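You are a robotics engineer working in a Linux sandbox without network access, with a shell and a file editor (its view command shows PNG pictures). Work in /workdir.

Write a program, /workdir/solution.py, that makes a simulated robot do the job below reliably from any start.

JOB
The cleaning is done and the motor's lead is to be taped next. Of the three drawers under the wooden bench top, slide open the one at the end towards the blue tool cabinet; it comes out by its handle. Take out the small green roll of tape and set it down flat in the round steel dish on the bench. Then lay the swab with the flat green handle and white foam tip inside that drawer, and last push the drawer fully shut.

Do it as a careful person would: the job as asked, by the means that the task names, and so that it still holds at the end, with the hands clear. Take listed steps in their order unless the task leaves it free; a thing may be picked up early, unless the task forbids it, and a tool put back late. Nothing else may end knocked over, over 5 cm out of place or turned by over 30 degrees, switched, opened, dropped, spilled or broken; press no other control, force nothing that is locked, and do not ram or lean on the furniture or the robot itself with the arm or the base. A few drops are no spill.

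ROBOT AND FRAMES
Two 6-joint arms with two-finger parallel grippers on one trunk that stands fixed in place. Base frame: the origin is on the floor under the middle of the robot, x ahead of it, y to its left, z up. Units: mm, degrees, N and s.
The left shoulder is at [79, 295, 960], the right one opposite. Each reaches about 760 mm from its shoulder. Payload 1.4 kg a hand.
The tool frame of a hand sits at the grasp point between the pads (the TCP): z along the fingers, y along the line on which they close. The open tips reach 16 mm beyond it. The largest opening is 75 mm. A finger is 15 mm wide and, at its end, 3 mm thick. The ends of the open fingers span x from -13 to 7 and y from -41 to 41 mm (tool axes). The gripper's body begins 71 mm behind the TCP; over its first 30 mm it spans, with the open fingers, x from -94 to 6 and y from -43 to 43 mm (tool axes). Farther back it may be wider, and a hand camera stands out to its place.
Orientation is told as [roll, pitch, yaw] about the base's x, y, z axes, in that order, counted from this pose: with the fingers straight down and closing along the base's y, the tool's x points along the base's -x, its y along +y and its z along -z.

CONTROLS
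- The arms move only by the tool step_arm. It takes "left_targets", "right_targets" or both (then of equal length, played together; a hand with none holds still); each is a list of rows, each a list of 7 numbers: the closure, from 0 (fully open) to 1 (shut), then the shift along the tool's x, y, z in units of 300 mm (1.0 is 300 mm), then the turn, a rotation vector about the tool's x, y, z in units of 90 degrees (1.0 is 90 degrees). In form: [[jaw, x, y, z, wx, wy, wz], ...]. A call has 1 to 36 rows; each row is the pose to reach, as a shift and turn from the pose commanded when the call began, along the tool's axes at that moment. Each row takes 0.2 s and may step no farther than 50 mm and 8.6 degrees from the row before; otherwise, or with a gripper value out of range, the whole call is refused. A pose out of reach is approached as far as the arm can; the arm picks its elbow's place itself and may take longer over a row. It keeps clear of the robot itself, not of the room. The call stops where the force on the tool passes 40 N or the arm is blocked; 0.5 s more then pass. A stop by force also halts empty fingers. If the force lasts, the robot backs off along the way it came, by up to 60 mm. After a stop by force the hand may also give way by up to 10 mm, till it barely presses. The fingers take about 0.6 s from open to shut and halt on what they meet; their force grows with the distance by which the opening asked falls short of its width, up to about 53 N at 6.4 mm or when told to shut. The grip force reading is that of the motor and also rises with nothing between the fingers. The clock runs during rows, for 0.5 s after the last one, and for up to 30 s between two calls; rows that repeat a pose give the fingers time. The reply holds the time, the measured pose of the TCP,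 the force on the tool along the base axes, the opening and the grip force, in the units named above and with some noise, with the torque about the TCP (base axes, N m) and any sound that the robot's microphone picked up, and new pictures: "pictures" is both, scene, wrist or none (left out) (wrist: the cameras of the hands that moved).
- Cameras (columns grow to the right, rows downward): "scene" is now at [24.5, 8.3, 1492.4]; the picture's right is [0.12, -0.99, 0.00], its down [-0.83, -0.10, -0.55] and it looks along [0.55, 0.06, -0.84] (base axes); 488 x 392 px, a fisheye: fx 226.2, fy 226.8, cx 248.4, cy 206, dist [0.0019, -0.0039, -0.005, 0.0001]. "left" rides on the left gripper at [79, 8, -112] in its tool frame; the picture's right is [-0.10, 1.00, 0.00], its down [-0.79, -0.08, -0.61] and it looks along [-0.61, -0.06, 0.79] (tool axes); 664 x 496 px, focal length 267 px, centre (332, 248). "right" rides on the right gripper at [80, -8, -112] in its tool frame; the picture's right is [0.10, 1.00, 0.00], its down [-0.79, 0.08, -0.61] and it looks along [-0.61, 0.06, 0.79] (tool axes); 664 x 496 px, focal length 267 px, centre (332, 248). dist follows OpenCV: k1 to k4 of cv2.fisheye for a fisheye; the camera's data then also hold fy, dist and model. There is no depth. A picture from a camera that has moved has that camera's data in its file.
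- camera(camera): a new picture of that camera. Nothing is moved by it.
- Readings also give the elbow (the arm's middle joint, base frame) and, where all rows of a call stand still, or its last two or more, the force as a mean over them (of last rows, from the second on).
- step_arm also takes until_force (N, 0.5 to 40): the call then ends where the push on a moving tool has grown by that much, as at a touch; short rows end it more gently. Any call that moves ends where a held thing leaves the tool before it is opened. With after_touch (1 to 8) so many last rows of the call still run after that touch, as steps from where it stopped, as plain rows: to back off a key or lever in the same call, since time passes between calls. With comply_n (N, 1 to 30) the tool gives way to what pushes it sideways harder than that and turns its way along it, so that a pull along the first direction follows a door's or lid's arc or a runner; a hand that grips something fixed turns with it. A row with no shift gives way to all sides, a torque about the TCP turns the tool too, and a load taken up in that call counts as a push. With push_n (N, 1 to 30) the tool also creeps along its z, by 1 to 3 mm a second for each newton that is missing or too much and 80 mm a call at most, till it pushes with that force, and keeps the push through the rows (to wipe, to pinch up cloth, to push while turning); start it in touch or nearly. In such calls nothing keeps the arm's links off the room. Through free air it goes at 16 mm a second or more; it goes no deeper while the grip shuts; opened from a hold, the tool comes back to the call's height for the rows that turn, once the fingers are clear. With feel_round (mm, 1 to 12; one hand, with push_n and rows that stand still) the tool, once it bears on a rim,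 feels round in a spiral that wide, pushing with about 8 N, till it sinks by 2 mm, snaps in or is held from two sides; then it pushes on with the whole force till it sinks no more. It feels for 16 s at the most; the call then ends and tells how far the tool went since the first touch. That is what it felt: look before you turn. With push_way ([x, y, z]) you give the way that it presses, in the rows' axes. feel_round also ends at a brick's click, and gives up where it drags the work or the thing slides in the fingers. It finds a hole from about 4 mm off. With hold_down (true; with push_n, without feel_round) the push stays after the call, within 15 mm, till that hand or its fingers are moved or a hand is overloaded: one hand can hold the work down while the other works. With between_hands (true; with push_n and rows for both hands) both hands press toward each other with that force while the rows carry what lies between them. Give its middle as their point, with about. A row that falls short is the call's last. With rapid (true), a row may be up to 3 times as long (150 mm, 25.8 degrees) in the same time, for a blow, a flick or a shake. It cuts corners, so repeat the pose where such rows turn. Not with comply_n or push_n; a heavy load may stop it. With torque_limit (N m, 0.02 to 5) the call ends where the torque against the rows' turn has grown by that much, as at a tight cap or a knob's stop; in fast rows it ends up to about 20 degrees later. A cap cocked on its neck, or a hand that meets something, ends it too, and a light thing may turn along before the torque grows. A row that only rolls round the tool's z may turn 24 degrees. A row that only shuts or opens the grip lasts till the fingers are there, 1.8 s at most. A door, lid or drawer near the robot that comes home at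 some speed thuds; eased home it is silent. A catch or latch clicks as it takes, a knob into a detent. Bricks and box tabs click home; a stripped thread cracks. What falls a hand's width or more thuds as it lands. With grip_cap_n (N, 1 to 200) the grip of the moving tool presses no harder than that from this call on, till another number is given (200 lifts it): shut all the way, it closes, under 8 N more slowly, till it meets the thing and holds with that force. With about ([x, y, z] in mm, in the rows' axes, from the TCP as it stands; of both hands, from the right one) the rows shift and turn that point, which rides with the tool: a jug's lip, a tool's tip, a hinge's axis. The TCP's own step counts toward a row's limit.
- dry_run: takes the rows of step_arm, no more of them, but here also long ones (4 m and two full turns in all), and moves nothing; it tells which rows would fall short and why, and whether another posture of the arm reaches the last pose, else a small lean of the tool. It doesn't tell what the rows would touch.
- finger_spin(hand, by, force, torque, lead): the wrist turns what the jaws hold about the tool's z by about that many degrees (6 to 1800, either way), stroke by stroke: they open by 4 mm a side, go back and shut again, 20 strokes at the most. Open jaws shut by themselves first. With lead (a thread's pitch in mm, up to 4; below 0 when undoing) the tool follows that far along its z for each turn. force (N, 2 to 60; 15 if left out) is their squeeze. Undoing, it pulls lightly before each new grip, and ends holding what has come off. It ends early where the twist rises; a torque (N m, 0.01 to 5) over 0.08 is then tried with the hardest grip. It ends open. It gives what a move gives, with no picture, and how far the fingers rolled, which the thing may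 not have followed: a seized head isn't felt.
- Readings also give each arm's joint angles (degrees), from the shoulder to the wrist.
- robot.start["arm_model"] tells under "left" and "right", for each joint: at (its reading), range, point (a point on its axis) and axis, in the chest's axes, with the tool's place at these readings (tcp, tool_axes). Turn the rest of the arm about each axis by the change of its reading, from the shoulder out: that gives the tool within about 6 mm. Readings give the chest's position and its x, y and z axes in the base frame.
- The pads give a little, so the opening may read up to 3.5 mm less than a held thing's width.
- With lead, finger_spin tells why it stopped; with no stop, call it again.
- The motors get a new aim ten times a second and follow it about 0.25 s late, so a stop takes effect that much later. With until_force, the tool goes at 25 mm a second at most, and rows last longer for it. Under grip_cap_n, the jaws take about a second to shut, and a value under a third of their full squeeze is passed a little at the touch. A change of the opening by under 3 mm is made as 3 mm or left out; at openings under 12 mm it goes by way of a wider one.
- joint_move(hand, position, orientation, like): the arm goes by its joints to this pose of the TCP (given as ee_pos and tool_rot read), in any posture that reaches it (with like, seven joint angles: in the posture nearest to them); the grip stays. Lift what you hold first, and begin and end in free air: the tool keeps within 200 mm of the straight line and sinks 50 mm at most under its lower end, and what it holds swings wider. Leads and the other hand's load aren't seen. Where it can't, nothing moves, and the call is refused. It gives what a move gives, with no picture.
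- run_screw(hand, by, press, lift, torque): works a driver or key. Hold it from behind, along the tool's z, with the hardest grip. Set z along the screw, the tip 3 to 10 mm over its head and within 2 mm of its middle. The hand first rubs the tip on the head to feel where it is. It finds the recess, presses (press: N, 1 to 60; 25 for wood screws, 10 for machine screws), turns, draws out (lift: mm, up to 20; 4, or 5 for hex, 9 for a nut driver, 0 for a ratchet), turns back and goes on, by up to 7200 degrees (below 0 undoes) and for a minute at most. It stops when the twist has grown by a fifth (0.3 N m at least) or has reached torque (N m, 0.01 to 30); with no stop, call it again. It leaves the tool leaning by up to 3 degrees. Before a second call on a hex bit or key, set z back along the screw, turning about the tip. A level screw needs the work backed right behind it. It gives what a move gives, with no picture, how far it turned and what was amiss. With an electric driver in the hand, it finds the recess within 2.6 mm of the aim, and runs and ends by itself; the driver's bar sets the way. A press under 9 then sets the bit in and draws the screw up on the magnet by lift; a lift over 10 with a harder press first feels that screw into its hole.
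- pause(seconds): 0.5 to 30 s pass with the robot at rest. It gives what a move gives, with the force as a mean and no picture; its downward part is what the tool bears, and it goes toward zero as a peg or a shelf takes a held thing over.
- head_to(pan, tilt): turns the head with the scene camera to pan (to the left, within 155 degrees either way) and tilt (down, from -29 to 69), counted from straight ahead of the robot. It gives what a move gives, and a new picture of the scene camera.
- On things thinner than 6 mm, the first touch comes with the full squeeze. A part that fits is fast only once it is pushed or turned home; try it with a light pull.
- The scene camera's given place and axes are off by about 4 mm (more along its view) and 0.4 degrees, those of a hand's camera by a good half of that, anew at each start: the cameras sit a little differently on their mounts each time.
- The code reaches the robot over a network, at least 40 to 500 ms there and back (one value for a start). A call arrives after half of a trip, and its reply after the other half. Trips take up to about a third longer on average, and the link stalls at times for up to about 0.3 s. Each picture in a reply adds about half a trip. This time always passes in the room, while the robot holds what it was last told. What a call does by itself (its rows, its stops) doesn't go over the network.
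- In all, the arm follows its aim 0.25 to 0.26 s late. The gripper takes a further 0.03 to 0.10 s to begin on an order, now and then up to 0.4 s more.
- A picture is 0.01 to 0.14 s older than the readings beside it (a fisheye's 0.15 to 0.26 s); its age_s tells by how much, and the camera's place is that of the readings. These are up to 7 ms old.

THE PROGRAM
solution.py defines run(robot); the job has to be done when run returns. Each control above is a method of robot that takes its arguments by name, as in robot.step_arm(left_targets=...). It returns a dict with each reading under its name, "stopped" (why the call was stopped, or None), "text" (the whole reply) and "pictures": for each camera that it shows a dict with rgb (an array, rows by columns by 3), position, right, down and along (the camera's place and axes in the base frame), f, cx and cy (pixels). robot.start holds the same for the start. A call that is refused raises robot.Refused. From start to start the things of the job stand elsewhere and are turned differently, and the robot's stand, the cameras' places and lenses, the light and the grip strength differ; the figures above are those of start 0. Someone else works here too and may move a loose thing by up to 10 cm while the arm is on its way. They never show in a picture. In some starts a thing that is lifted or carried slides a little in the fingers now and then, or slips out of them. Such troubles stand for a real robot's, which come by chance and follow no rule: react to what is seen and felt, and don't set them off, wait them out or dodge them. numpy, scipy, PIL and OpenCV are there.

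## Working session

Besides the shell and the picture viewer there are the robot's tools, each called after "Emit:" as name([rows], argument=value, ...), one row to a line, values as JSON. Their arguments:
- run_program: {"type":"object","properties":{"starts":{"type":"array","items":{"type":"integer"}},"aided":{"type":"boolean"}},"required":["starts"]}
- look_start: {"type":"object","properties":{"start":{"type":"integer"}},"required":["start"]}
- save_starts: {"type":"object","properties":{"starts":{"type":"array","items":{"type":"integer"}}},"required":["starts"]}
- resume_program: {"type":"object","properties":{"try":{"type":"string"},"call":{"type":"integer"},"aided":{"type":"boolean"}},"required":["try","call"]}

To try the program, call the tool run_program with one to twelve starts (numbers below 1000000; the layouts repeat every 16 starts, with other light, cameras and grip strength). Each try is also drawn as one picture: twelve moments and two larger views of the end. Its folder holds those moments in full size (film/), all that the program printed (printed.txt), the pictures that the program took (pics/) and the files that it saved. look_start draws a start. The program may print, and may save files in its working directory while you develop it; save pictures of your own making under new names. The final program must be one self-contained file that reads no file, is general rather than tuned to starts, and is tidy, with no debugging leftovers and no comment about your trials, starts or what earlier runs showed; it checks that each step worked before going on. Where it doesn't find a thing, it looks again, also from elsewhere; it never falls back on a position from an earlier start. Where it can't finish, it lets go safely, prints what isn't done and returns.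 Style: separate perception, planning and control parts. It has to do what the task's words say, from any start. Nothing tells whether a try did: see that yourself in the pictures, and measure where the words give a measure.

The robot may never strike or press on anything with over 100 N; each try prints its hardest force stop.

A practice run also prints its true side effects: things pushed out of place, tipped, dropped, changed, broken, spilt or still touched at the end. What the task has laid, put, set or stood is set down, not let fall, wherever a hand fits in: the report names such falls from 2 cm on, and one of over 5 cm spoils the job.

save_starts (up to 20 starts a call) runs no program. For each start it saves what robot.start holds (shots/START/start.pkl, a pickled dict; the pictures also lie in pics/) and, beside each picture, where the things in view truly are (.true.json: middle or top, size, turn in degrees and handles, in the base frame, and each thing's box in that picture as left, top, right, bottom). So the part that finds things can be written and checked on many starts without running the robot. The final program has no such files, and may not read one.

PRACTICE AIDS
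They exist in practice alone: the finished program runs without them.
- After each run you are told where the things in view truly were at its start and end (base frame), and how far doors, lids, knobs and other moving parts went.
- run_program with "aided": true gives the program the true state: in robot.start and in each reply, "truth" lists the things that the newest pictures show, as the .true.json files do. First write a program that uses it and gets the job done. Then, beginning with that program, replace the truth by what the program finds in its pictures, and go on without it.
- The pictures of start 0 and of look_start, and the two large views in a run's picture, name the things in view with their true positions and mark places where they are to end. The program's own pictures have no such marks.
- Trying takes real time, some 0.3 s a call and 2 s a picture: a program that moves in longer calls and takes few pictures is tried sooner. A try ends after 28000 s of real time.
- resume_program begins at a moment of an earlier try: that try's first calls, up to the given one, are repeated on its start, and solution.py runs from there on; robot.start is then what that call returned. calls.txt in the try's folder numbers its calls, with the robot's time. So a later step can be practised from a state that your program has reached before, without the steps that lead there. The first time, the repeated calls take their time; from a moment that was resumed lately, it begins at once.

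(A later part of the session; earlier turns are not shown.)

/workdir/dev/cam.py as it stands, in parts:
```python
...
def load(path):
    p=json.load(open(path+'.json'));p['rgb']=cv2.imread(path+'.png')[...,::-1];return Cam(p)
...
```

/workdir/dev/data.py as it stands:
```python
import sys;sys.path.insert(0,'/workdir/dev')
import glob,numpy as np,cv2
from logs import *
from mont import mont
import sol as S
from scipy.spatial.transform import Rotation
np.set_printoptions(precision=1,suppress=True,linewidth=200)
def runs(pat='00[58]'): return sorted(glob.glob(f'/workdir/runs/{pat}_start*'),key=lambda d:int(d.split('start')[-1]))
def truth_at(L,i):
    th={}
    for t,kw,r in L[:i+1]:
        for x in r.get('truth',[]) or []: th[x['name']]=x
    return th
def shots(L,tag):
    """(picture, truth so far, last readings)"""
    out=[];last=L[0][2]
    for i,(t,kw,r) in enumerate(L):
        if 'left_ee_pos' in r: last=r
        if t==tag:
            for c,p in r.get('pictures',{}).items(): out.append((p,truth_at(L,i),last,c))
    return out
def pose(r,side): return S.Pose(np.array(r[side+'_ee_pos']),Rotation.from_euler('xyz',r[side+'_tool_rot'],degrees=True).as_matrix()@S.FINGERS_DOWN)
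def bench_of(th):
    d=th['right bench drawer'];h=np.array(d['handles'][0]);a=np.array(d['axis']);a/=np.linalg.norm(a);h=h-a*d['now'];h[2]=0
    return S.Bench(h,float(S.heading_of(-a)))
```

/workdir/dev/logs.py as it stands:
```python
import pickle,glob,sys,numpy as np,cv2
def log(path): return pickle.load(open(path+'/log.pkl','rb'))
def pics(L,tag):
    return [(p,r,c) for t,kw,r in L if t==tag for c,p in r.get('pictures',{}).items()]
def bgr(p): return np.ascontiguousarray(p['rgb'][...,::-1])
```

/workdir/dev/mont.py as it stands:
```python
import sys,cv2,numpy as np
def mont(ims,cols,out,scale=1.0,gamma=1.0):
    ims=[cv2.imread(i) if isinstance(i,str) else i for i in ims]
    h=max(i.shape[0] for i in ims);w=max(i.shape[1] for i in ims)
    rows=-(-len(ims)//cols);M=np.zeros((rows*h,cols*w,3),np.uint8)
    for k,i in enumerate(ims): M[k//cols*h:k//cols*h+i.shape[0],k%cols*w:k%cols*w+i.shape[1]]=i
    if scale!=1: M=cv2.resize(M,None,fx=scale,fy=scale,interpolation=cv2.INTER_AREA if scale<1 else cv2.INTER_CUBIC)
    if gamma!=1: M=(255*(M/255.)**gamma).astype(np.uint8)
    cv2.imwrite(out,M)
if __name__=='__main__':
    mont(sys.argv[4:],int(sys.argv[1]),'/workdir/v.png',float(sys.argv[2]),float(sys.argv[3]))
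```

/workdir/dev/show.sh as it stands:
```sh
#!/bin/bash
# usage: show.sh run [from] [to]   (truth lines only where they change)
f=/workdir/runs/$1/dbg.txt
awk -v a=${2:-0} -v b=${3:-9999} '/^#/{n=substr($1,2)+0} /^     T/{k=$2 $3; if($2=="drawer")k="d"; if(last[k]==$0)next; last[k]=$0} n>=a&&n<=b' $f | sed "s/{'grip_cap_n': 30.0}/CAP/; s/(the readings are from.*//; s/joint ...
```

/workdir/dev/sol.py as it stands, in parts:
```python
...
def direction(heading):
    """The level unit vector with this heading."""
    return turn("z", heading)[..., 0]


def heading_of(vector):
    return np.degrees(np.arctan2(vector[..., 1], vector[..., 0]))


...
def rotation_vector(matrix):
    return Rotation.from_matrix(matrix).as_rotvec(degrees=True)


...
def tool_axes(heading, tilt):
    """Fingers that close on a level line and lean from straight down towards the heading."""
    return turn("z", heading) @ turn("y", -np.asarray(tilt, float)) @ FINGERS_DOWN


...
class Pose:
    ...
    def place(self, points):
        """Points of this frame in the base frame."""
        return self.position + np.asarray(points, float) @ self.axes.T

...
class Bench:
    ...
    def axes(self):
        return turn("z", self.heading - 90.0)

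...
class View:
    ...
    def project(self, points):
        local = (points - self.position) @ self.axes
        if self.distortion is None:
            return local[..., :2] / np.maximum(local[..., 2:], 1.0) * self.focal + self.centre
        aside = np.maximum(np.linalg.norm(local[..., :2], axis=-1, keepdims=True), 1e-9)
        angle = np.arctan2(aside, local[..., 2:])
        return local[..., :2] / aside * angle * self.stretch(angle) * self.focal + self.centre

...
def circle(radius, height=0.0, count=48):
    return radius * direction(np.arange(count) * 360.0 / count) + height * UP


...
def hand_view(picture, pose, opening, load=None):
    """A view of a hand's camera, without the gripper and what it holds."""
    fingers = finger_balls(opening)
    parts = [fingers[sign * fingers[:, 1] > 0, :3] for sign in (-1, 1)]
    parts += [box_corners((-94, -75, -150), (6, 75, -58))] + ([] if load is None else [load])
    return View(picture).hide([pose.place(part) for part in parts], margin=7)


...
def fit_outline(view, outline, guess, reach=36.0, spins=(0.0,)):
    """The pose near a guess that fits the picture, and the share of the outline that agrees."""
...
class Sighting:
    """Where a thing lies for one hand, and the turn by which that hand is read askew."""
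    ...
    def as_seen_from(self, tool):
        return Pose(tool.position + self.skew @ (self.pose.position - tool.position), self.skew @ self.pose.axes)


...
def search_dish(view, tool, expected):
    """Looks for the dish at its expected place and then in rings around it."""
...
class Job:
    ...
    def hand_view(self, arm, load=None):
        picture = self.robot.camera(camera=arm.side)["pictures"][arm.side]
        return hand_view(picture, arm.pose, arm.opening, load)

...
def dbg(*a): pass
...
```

View /workdir/v.png

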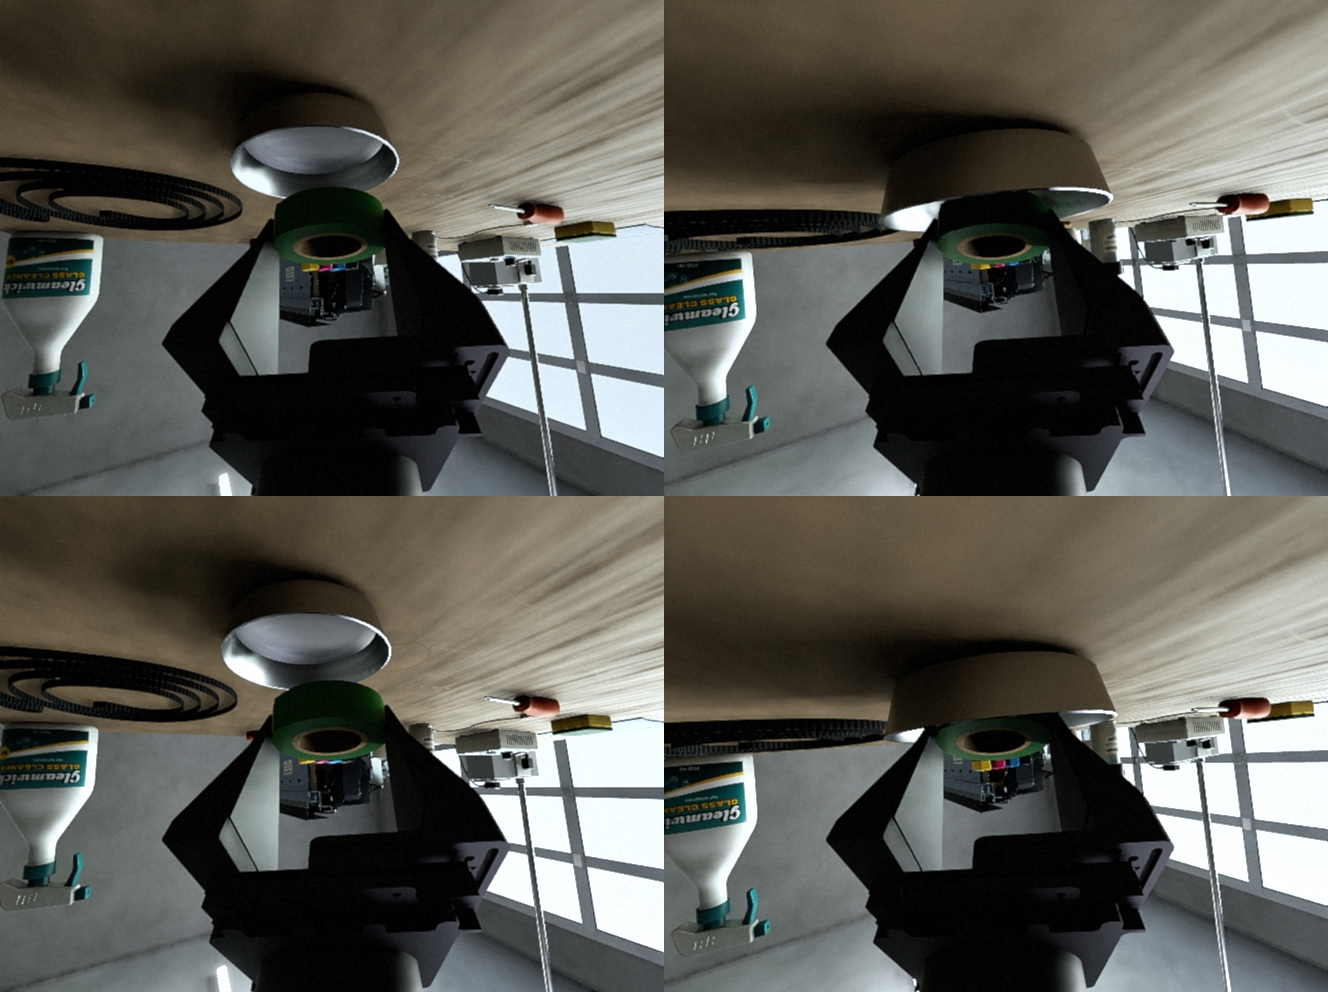

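```bash
cd /workdir && cat > dev/p3.py <<'EOF'
"""dish looks with the tape in hand: estimate of dish relative to tape vs truth"""
from data import *
import re,pickle,os
def cases(pats=('010','012')):
    out=[]
    for pat in pats:
      for d in runs(pat):
        if not os.path.exists(d+'/log.pkl'): continue
        L=log(d);txt=open(d+'/dbg.txt').read().split('\n');n=0;marks={};loc=None;k=0
        for l in txt:
            if l.startswith('#'): n=int(l.split()[0][1:])
            if l.startswith('LOCATED tape'): loc=np.array([float(x) for x in re.findall(r'-?\d+\.\d*',l.split('[')[2])]);k=0
            if l.startswith('PUT'): k=0
            if l.startswith('DISH'): marks[n]=(loc,k);k+=1
        last=None
        for i,(t,kw,r) in enumerate(L):
            if 'left_ee_pos' in r: last=r
            if kw.get('n') in marks:
                side=kw['camera'];th=truth_at(L,i)
                out.append(dict(name=f"{d.split('/')[-1]}#{kw['n']}",pic=r['pictures'][side],tool=pose(last,side),opening=last[side+'_opening'],side=side,
                    dish=np.array(th['steel parts dish']['centre'])*[1,1,0]+[0,0,800],tape=np.array(th['insulating tape']['centre']),ttilt=th['insulating tape'].get('tilt'),loc=marks[kw['n']][0],k=marks[kw['n']][1]))
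    return out
if __name__=='__main__':
    C=cases();pickle.dump(C,open('/tmp/dish.pkl','wb'));print(len(C))
EOF
python3 dev/p3.py; cat > /tmp/b.py <<'EOF'
import sys;sys.path.insert(0,'/workdir/dev')
from data import *
import pickle
C=pickle.load(open('/tmp/dish.pkl','rb'));ims=[]
for c in C:
    T=c['tool'];p=c['pic']
    if c['k']==0:
        seen=S.Sighting(S.Pose(c['dish']+[0,0,0],np.eye(3)),np.eye(3))
        best=None
        for t in (20,30,40):
            hold=S.Pose(np.array([-2,0,9.]),S.tool_axes(0,t).T)
            f,a=S.fit_outline(S.hand_view(p,T,c['opening']),S.tape_outline,S.Pose(T.place(hold.position),T.axes@hold.axes),12.0)
            if best is None or a>best[0]: best=a,f
        a,f=best;hold=S.Pose((f.position-T.position)@T.axes,T.axes.T@f.axes)
    view=S.hand_view(p,T,c['opening'],hold.place(S.TAPE_SOLID))
    s=S.search_dish(view,T,seen)
    im=(255*(bgr(p)/255.)**.7).astype(np.uint8)
    if s:
        seen=s;est=s.pose.position-(T.position+s.skew.T@T.axes@hold.position);tr=c['dish']-c['tape']
        fw=S.direction(S.heading_of(T.axes[:,2]));B=np.c_[fw,np.cross(S.UP,fw),S.UP]
        print(c['name'],c['k'],'tilt',round(np.degrees(np.arccos(-T.axes[2,2]))),'true',tr@B,'err',(est-tr)@B,'skew',S.rotation_vector(s.skew)@B,'tape read-true',(T.place(hold.position)-c['tape'])@B)
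        P=s.as_seen_from(T)
        for x in view.project(P.place(S.circle(55,27,72))): cv2.circle(im,tuple(np.int32(x+.5)),1,(0,0,255),-1)
    else: print(c['name'],c['k'],None)
    im=im[0:300,150:510].copy();cv2.putText(im,c['name'][9:],(5,15),0,0.5,(0,255,255));ims.append(im)
mont(ims,6,'/workdir/v.png',0.9)
EOF
python3 /tmp/b.py
```

```text
38
010_start32#64 0 tilt 42 true [  10.   -2. -109.] err [ 2.2  0.9 -0.8] skew [1.7 0.1 0. ] tape read-true [-0.2 -2.9 -1.6]
010_start32#67 1 tilt 40 true [ -3.1  -2.9 -47. ] err [ 2.5  0.  -0.8] skew [ 2.7 -0.2  0. ] tape read-true [-0.4 -6.4 -0.3]
010_start38#41 0 tilt 7 true [   8.3   10.  -134. ] err [-8.6  9.1 11.4] skew [-2.1  0.3  0. ] tape read-true [14.9  8.3 -6.3]
010_start38#44 1 tilt 5 true [ -1.2 -11.1 -55. ] err [-11.7  -2.7   5.5] skew [ 0.1 -0.9  0. ] tape read-true [ 9.4 13.9 -6. ]
010_start38#46 2 tilt 6 true [ -2.   -2.5 -49. ] err [-12.1   2.7   6.7] skew [-0.4 -0.6  0. ] tape read-true [15.   8.7 -6.3]
012_start33#44 0 tilt 51 true [ 27.   -8.4 -75. ] err [ 14.1  -5.2 -28.8] skew [ 2.3 -7.7  0. ] tape read-true [  3.1 -10.5  29. ]
012_start33#49 1 tilt 57 true [-12.1   3.4 -33. ] err [ 37.9  -8.8 -38.3] skew [ 0.8 -3.5  0. ] tape read-true [  2.5 -11.8  23.6]
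012_start33#80 0 tilt 51 true [ 28.3 -13.2 -79. ] err [ 11.1  -5.  -28.3] skew [ 2.1 -7.7  0. ] tape read-true [  2.8 -11.5  26.6]
012_start33#84 1 tilt 57 true [ -9.2   4.  -23. ] err [ 19.4 -10.7 -32.7] skew [-1.3 -7.9  0. ] tape read-true [  4.3 -14.6  29.5]
012_start33#115 0 tilt 51 true [ 30.4 -13.9 -78. ] err [-0.3  0.1  0.8] skew [ 0.8 -7.6  0. ] tape read-true [  1.3 -11.8  27.2]
012_start33#117 1 tilt 58 true [-11.9   2.2 -33. ] err [-1.6 -0.5  1. ] skew [ 0.6 -6.4  0. ] tape read-true [  1.9 -15.5  25.7]
012_start33#167 0 tilt 53 true [ 32.  -15.2 -59. ] err [ 50.3 -14.5 -17. ] skew [-1.   2.2  0. ] tape read-true [ 15.3 -14.5  47.8]
012_start33#195 0 tilt 51 true [ 28.5 -17.1 -57. ] err [0.2 0.6 0.2] skew [ 0.9 -7.9  0. ] tape read-true [  8.5 -14.6  37.9]
012_start33#198 0 tilt 62 true [-16.2   5.9 -92. ] err [2.4 1.8 0.5] skew [ 0.2 -5.8  0. ] tape read-true [ -0.3 -14.7  28.7]
012_start33#201 1 tilt 66 true [ -5.6   1.7 -67. ] err [-0.4 -0.5  0.4] skew [ 0.4 -6.5  0. ] tape read-true [ -6.1 -12.5  30.5]
012_start33#204 0 tilt 50 true [ 21.8   3.8 -62. ] err [ 0.8 -0.2 -0.2] skew [ 0.4 -6.7  0. ] tape read-true [  3.1 -11.7  26.4]
012_start33#206 1 tilt 56 true [ -1.2   0.7 -54. ] err [ 1.9  0.5 -0.5] skew [ 0.6 -6.9  0. ] tape read-true [  0.6 -11.1  25.8]
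012_start34#39 0 tilt 52 true [  24.9  -11.  -109. ] err [ 0.1 -1.7 -1. ] skew [ 2.8 -1.4  0. ] tape read-true [2.3 0.1 3.5]
012_start34#41 1 tilt 52 true [ -0.5   3.1 -61. ] err [ 2.2 -1.2 -1.1] skew [ 3.  -1.5  0. ] tape read-true [2.1 0.  3.4]
012_start35#42 0 tilt 37 true [  1.5   9.9 -89. ] err [ 0.2  1.  -0.2] skew [-0.2 -3.3  0. ] tape read-true [-2.8  2.8 12.8]
012_start35#47 1 tilt 38 true [  0.7  -1.2 -49. ] err [ 0.7  0.3 -1.5] skew [ 0.1 -3.9  0. ] tape read-true [-3.4  0.6 12.9]
012_start36#60 0 tilt 57 true [  23.1    1.1 -107. ] err [1.9 0.7 0.2] skew [-1.5 -1.7  0. ] tape read-true [-1.9  1.6  4.1]
012_start36#65 1 tilt 59 true [ -3.9  -3.1 -73. ] err [2.7 0.2 0.1] skew [-1.2 -1.7  0. ] tape read-true [-1.  -0.9  5.1]
012_start37#41 0 tilt 37 true [  15.8   -6.6 -102. ] err [ 1.  -1.2 -0.8] skew [ 1.4 -0.   0. ] tape read-true [-4.2 -4.3  0.4]
012_start37#43 1 tilt 36 true [  4.7   1.7 -52. ] err [ 0.8 -0.6 -1. ] skew [ 1.1 -0.4  0. ] tape read-true [-3.8 -4.1  1. ]
012_start39#76 0 tilt 42 true [  15.5    4.4 -103. ] err [2.3 1.6 0. ] skew [-1.7 -0.1  0. ] tape read-true [-4.3  2.4  0.2]
012_start39#78 1 tilt 40 true [ 14.6  -3.5 -52. ] err [ 2.7  0.2 -1.8] skew [-1.   0.1  0. ] tape read-true [-3.4  3.8  0.8]
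012_start39#80 2 tilt 40 true [  5.6  -2.4 -49. ] err [ 3.4 -0.4 -1.2] skew [-1.1 -0.2  0. ] tape read-true [-4.8  1.2  0.6]
012_start39#109 0 tilt 40 true [ 29.5   5.5 -84. ] err [-2.6  1.1  0.1] skew [-1.5 -0.1  0. ] tape read-true [0.8 2.4 1. ]
012_start39#111 1 tilt 41 true [ 11.2  -4.8 -60. ] err [-1.5  0.9 -0.4] skew [-1.5 -0.5  0. ] tape read-true [ 0.3  2.2 -0. ]
012_start39#140 0 tilt 42 true [  31.3    0.9 -108. ] err [-8.5  4.1  4.3] skew [-1.7 -0.3  0. ] tape read-true [ 6.2 -2.7 -4.4]
012_start39#142 1 tilt 41 true [ 15.3  -0.5 -65. ] err [-7.   3.1  5. ] skew [-1.5 -0.4  0. ] tape read-true [ 5.6  0.1 -5.2]
012_start40#82 0 tilt 62 true [  45.6   -3.3 -106. ] err [12.4  3.6  6.5] skew [ 3.7 -3.8  0. ] tape read-true [-10.1  -5.5   7.3]
012_start40#84 1 tilt 64 true [ 29.    5.7 -65. ] err [12.1  3.1  7.5] skew [ 3.7 -4.1  0. ] tape read-true [-10.6  -7.6   7.5]
012_start48#48 0 tilt 42 true [  12.     4.9 -103. ] err [ 2.  -0.5 -0.2] skew [2.1 0.1 0. ] tape read-true [-8.5 -1.5  0.9]
012_start48#50 1 tilt 40 true [ -3.   -0.9 -52. ] err [ 2.5 -0.3 -1.3] skew [ 2.4 -0.3  0. ] tape read-true [-8.2 -4.7  2.6]
012_start48#78 0 tilt 41 true [ 23.    0.1 -92. ] err [-7.   4.4  4.4] skew [ 2.3 -0.2  0. ] tape read-true [ 0.2 -9.4 -3.3]
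012_start48#80 1 tilt 40 true [ 12.   -0.5 -63. ] err [-6.7  3.8  3.8] skew [ 2.5 -0.6  0. ] tape read-true [-0.1 -8.9 -3.1]
```

View /workdir/v.png

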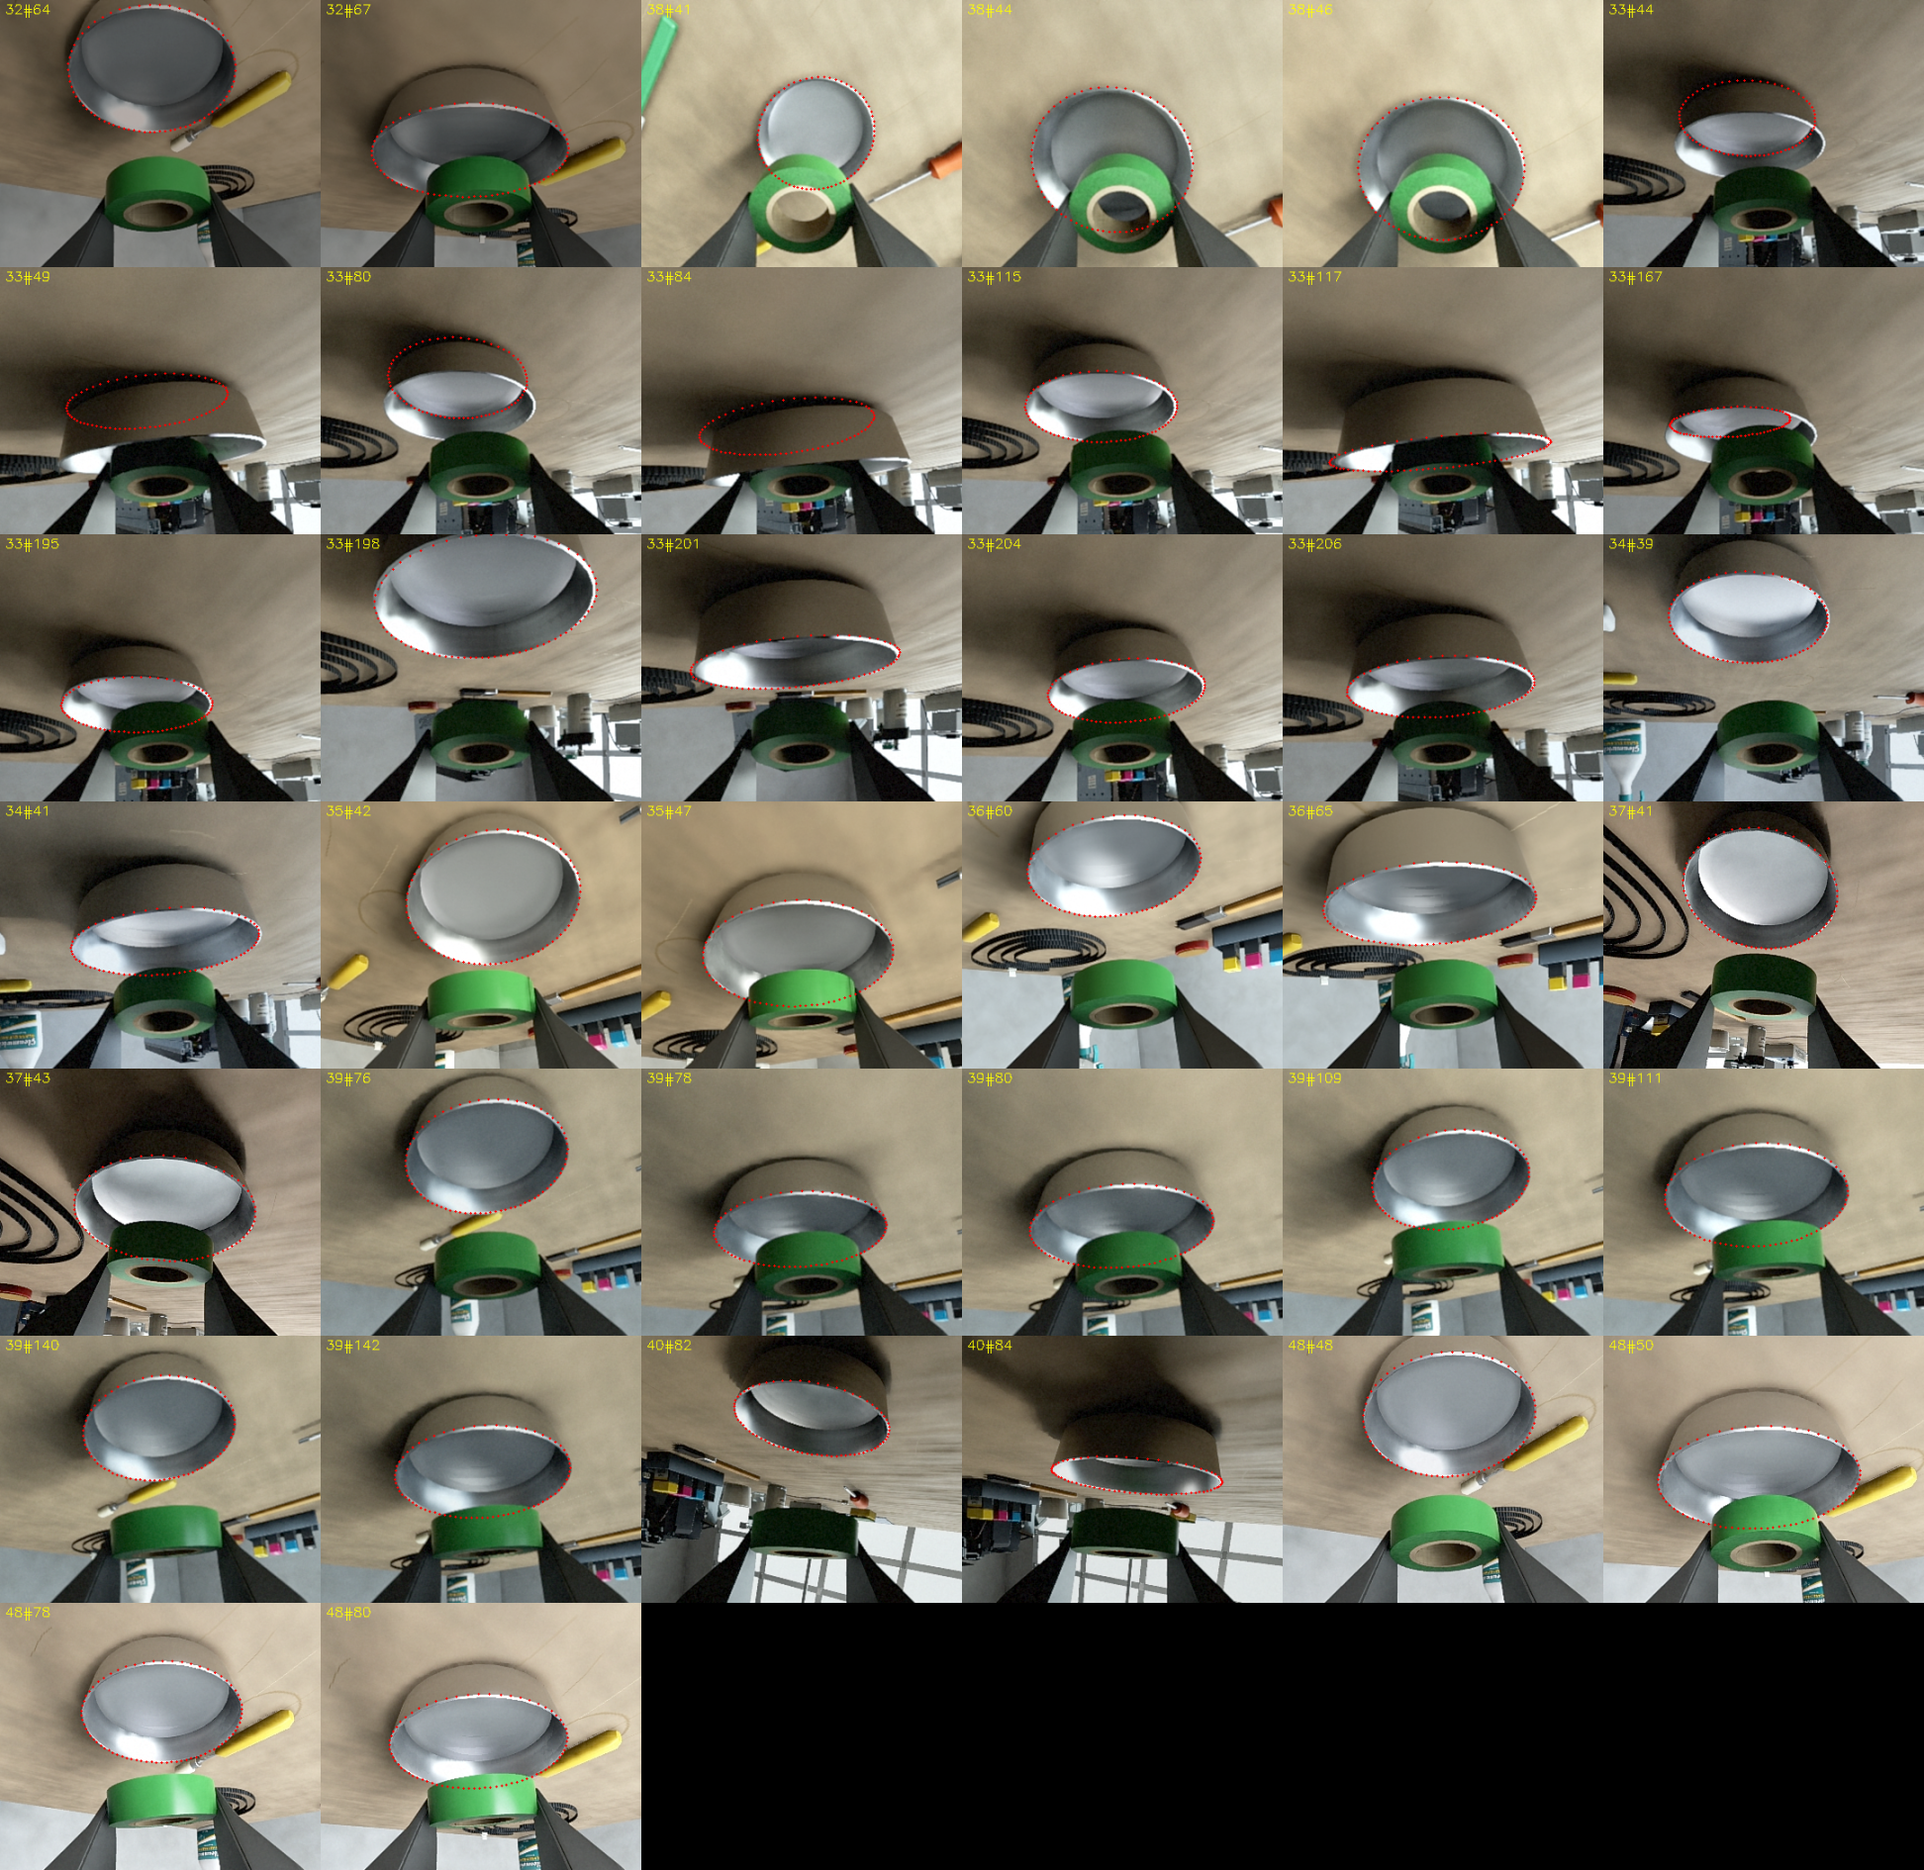

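```bash
cd /workdir && dev/show.sh 012_start39 66 150 | cut -c1-150 | grep -v "T drawer" | head -150
```

```text
#66 t=145.9 l n=2 p=[546.6 -84.8 694.8] F=[-12.0 7.5 4.1] o=75.1 g=0.1   
#67 t=147.0 l n=2 p=[543.6 -86.2 688.5] F=[-10.4 7.9 4.7] o=75.1 g=0.1   
#68 t=147.8 l n=1 p=[549.3 -86.3 686.6] F=[-8.1 6.1 4.3] o=75.1 g=0.2   
#69 t=148.9 l n=2 p=[547.2 -89.3 687.0] F=[4.3 -3.1 0.2] o=75.1 g=0.0   
#70 t=150.2 l n=2 p=[550.0 -87.0 686.7] F=[5.9 -3.6 2.1] o=74.8 g=0.0   
#71 camera {'camera': 'left'} 
SEEN tape [549.  -90.6 679.7] 0.0 [-2.   1.2  0. ]
OFFSET -4.93 [ 1.8 -2.7  7.2]
#72 t=152.5 l n=3 p=[550.2 -87.6 686.6] F=[-2.3 1.9 2.7] o=61.0 g=26.2 CAP  
     T tape [554.0 -90.0 678.0] -56.0 0
#73 t=153.9 l n=4 p=[536.9 -81.2 714.8] F=[9.1 -5.4 -3.0] o=61.0 g=26.3   
     T tape [541.0 -81.0 704.0] -56.0 3
#74 t=155.6 l n=5 p=[546.8 -84.8 784.2] F=[-3.3 2.2 -0.9] o=61.0 g=25.5   
     T tape [550.0 -88.0 774.0] -56.0 1
PUT left t40.0 h15 [682.6 349.6 818.1] hov[-15.2  -4.1  70. ] goal=True q=[ 3.2 64.1 49.8 26.7  7.6 -9.1]
#75 t=160.6 l n=21 p=[674.7 347.0 908.8] F=[-11.6 -1.3 -2.8] o=59.9 g=26.2   
     T tape [679.0 348.0 903.0] 25.0 6
#76 camera {'camera': 'left'} 
DISH 0.77 [-6.6  0.2 15.4] (array([690.1 359.6 800.3]) array([-1.6 -0.5  0. ]))
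#77 t=162.9 l n=4 p=[674.4 356.7 858.4] F=[-4.6 -1.0 1.5] o=59.9 g=26.2   
     T tape [679.0 356.0 852.0] 26.0 5
#78 camera {'camera': 'left'} 
     T tape [678.0 356.0 852.0] 26.0 5
DISH 0.81 [-2.6  2.8 10.5] (array([691.2 359.8 799.2]) array([-1.  -0.3  0. ]))
#79 t=164.6 l n=1 p=[682.7 354.8 855.2] F=[-16.5 -1.1 -1.6] o=59.9 g=26.0   
     T tape [687.0 357.0 849.0] 25.0 4
#80 camera {'camera': 'left'} 
     T tape [687.0 357.0 849.0] 25.0 5
DISH 0.83 [-1.3  1.8  7.7] (array([691.4 356.6 799.5]) array([-1.  -0.5  0. ]))
#81 t=166.8 l n=4 p=[684.0 351.7 826.4] F=[0.1 1.2 1.6] o=59.9 g=25.8   
     T tape [688.0 354.0 820.0] 25.0 4
#82 t=167.9 l n=2 p=[686.2 355.0 821.5] F=[-8.2 -1.6 2.3] o=59.9 g=25.9   
     T tape [690.0 354.0 816.0] 25.0 4
#83 t=169.0 l n=2 p=[689.0 352.1 821.2] F=[-11.3 -0.2 4.5] o=59.9 g=26.3   
     T tape [693.0 354.0 816.0] 25.0 5
#84 t=170.1 l n=2 p=[692.4 356.1 819.8] F=[0.3 -0.6 5.7] o=59.9 g=26.1   
     T tape [697.0 355.0 815.0] 26.0 2
LOWERED 2.15
#85 t=171.1 l n=2 p=[692.0 355.3 821.1] F=[-2.7 -0.3 -0.6] o=59.9 g=25.5   
     T tape [696.0 355.0 815.0] 26.0 2
#86 t=173.0 l n=3 p=[692.0 354.8 821.1] F=[0.0 -0.9 0.1] o=72.9 g=0.0 CAP  
     T tape [696.0 355.0 813.0] 26.0 0
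#87 t=174.5 l n=4 p=[684.8 355.4 858.2] F=[-7.2 -0.8 -1.8] o=72.9 g=0.0   
#88 t=176.0 l n=4 p=[674.4 344.4 907.2] F=[9.7 1.7 1.0] o=72.9 g=0.1   
#89 t=182.3 l n=28 p=[-122.2 517.2 1005.3] F=[2.0 0.3 0.1] o=72.9 g=0.1   
#90 head_to {'pan': 10.560275972626833 'tilt': 55.0} 
LOCATED tape [710.2 369.9 809.5] 0.0 [690.  351.6 800. ]
TAKE left t45.0 h30 [703.4 366.  815.6] hov[-15.   -8.7  70. ] goal=False q=[  2.3  70.7  39.3  28.5  19.2 -20.4]
#91 t=190.8 l n=29 p=[691.2 359.5 906.4] F=[-17.3 0.4 -2.0] o=72.9 g=0.1   
#92 camera {'camera': 'left'} 
SEEN tape [695.1 352.7 814.8] 0.0 [0.4 0.2 0. ]
#93 t=192.3 l n=2 p=[671.6 337.8 885.6] F=[10.5 0.6 -0.5] o=72.9 g=0.1   
#94 t=193.7 l n=4 p=[691.2 351.9 857.7] F=[-15.6 -0.5 -0.5] o=72.9 g=0.1   
#95 t=194.8 l n=2 p=[686.1 347.7 846.8] F=[3.6 1.3 1.0] o=72.9 g=0.2   
#96 t=196.1 l n=3 p=[692.8 350.3 857.1] F=[-3.5 -0.1 -2.4] o=72.9 g=0.1   
#97 t=196.9 l n=1 p=[689.9 348.1 857.1] F=[8.9 0.5 0.0] o=72.9 g=0.0   
#98 camera {'camera': 'left'} 
SEEN tape [695.9 355.4 814.1] 0.0 [1.  0.1 0. ]
#99 t=199.0 l n=5 p=[686.2 352.5 830.4] F=[-4.4 -0.4 0.2] o=72.9 g=0.2   
#100 t=199.9 l n=1 p=[693.0 349.9 827.1] F=[8.4 0.1 -0.2] o=72.9 g=0.0   
#101 t=201.2 l n=2 p=[690.6 354.4 819.8] F=[-10.7 -0.7 2.5] o=72.9 g=0.1   
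     T tape [696.0 354.0 813.0] 27.0 0
     T dish [693.0 356.0 813.0] 143.0 0
#102 t=202.1 l n=1 p=[691.4 351.0 819.4] F=[-3.1 0.7 2.3] o=72.9 g=0.0   
     T tape [696.0 354.0 814.0] 27.0 0
     T dish [693.0 356.0 813.0] 144.0 0
#103 t=202.9 l n=1 p=[696.2 350.9 818.7] F=[-2.1 0.6 4.7] o=72.9 g=0.1   
     T tape [695.0 353.0 814.0] 30.0 0
     T dish [692.0 354.0 813.0] 146.0 0
#104 camera {'camera': 'left'} 
SEEN tape [706.9 358.9 809.8] 0.0 [-3.   4.4  0. ]
OFFSET -1.47 [-1.   1.5 16. ]
#105 t=205.3 l n=3 p=[699.0 350.2 818.4] F=[3.0 -0.3 3.4] o=61.0 g=29.4 CAP  
     T tape [697.0 351.0 814.0] 31.0 0
     T dish [692.0 354.0 813.0] 147.0 0
#106 t=207.2 l n=6 p=[687.2 353.9 852.3] F=[8.5 0.2 -1.3] o=61.0 g=28.6   
     T tape [684.0 351.0 838.0] 32.0 3
     T dish [689.0 355.0 813.0] 145.0 0
#107 t=208.5 l n=3 p=[672.6 340.6 884.7] F=[15.0 -0.4 -0.4] o=60.8 g=27.7   
     T tape [670.0 341.0 870.0] 31.0 3
PUT left t40.0 h15 [683.  349.7 818.1] hov[-15.2  -4.1  70. ] goal=True q=[ 3.2 64.2 49.5 26.8  7.6 -9.1]
#108 t=210.2 l n=5 p=[666.1 344.0 898.4] F=[5.4 -0.1 -1.0] o=60.8 g=28.3   
     T tape [662.0 342.0 884.0] 17.0 7
#109 camera {'camera': 'left'} 
DISH 0.85 [ 5.2 -0.5 17. ] (array([686.3 358.3 801.1]) array([-1.4 -0.3  0. ]))
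#110 t=212.3 l n=3 p=[680.7 359.0 873.4] F=[-12.5 -0.7 -0.5] o=60.8 g=27.9   
     T tape [677.0 356.0 860.0] 16.0 7
#111 camera {'camera': 'left'} 
     T tape [677.0 357.0 860.0] 16.0 7
DISH 0.82 [ 8.3  0.6 11.9] (array([687.  358.  799.6]) array([-1.3 -0.7  0. ]))
#112 t=215.1 l n=5 p=[683.7 355.3 837.6] F=[3.5 1.3 0.8] o=60.8 g=27.8   
     T tape [680.0 356.0 824.0] 16.0 8
#113 t=216.1 l n=2 p=[686.2 358.6 830.1] F=[0.9 -0.3 1.5] o=60.8 g=27.7   
     T tape [683.0 356.0 817.0] 16.0 7
#114 t=217.2 l n=2 p=[691.0 356.0 829.1] F=[-4.2 0.6 2.2] o=60.8 g=27.9   
     T tape [688.0 357.0 816.0] 16.0 5
#115 t=218.2 l n=2 p=[693.3 358.7 828.6] F=[8.0 -0.5 3.4] o=60.8 g=28.3   
     T tape [691.0 357.0 816.0] 16.0 4
LOWERED -0.23
#116 t=219.3 l n=2 p=[694.2 358.1 829.7] F=[-4.7 0.0 0.2] o=60.8 g=28.2   
     T tape [691.0 357.0 816.0] 16.0 5
#117 t=221.4 l n=3 p=[694.1 358.5 829.8] F=[-0.3 0.2 -0.4] o=72.9 g=0.1 CAP  
     T tape [691.0 357.0 813.0] 16.0 0
#118 t=223.0 l n=5 p=[683.0 361.0 875.5] F=[13.2 0.8 -1.2] o=72.9 g=0.1   
#119 t=224.3 l n=3 p=[665.7 341.6 900.3] F=[9.7 0.6 0.6] o=72.9 g=0.0   
#120 t=230.4 l n=27 p=[-120.3 519.3 1004.7] F=[3.3 -5.0 -3.9] o=72.9 g=0.0   
#121 head_to {'pan': 10.560275972626833 'tilt': 55.0} 
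LOCATED tape [706.7 373.2 809.5] 0.0 [685.4 350.  800. ]
TAKE left t45.0 h15 [699.2 371.1 815.6] hov[-16.7  -4.5  70. ] goal=False q=[ 5.  65.1 51.  19.3  7.  -7.1]
#122 t=239.1 l n=28 p=[685.8 367.9 907.4] F=[-15.4 -1.9 -1.7] o=72.9 g=0.0   
#123 camera {'camera': 'left'} 
SEEN tape [689.6 355.4 815. ] 0.0 [ 0.5 -0.1  0. ]
#124 t=240.5 l n=2 p=[664.5 346.0 887.6] F=[7.6 0.5 0.2] o=72.9 g=0.0   
#125 t=242.0 l n=4 p=[683.5 355.7 857.9] F=[-13.9 -0.7 -0.2] o=72.9 g=0.1   
#126 t=242.8 l n=1 p=[684.5 351.6 857.4] F=[-0.9 -0.1 2.1] o=72.9 g=0.0   
#127 t=243.7 l n=1 p=[679.2 354.0 847.7] F=[-0.8 0.6 1.8] o=72.9 g=0.1   
#128 t=244.9 l n=3 p=[682.8 350.5 853.7] F=[-3.3 -0.5 -2.5] o=72.9 g=0.0   
#129 camera {'camera': 'left'} 
SEEN tape [690.  357.1 814.5] 0.0 [1.  0.1 0. ]
#130 t=246.9 l n=5 p=[682.1 357.1 833.8] F=[-2.2 0.4 1.8] o=72.9 g=0.1   
#131 t=248.0 l n=2 p=[682.1 354.2 826.6] F=[-0.5 0.3 1.7] o=72.9 g=0.0   
#132 t=248.9 l n=1 p=[682.3 356.7 820.0] F=[-8.6 -1.9 2.8] o=72.9 g=0.0   
#133 t=249.8 l n=1 p=[687.4 354.3 819.5] F=[-1.2 -0.2 2.9] o=72.9 g=0.0   
     T tape [691.0 357.0 813.0] 17.0 0
     T dish [689.0 354.0 813.0] 146.0 0
#134 t=250.9 l n=2 p=[687.7 357.4 818.8] F=[-3.7 -0.8 4.8] o=72.9 g=0.0   
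#135 camera {'camera': 'left'} 
SEEN tape [701.9 365.  809.6] 0.0 [-2.3  5.8  0. ]
OFFSET -1.81 [-2.1  3.4 18.2]
#136 t=252.9 l n=3 p=[689.4 357.4 818.7] F=[-3.2 0.2 4.6] o=61.0 g=29.1 CAP  
     T tape [692.0 356.0 814.0] 17.0 0
     T dish [689.0 355.0 813.0] 146.0 0
#137 t=254.8 l n=6 p=[681.1 352.9 850.1] F=[-1.5 0.7 -2.0] o=61.0 g=29.5   
     T tape [682.0 355.0 843.0] 17.0 3
     T dish [689.0 355.0 813.0] 145.0 0
#138 t=256.0 l n=3 p=[665.3 348.5 889.4] F=[7.5 1.3 -0.6] o=60.8 g=25.9   
     T tape [664.0 350.0 882.0] 20.0 3
PUT left t40.0 h15 [678.4 348.1 818.1] hov[-15.2  -4.1  70. ] goal=True q=[ 3.  62.6 52.7 25.3  7.6 -9.2]
#139 t=257.5 l n=4 p=[660.5 344.8 913.9] F=[-9.6 0.1 -1.8] o=60.8 g=26.1   
     T tape [659.0 346.0 908.0] 21.0 5
#140 camera {'camera': 'left'} 
DISH 0.93 [-2.1  0.2 18.3] (array([686.2 356.1 799.8]) array([-1.6 -0.8  0. ]))
#141 t=259.4 l n=4 p=[674.5 353.5 870.2] F=[-15.8 -2.0 -1.7] o=60.8 g=26.1   
     T tape [674.0 352.0 864.0] 20.0 7
#142 camera {'camera': 'left'} 
     T tape [674.0 352.0 865.0] 20.0 7
DISH 0.8 [-2.8  1.  17.1] (array([686.9 358.  799.6]) array([-1.3 -0.5  0. ]))
#143 t=261.4 l n=4 p=[672.4 354.0 837.6] F=[-4.0 0.3 0.2] o=60.8 g=26.3   
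     T tape [671.0 352.0 832.0] 20.0 8
#144 t=262.5 l n=2 p=[673.5 352.1 829.4] F=[7.2 0.4 1.5] o=60.8 g=26.2   
```

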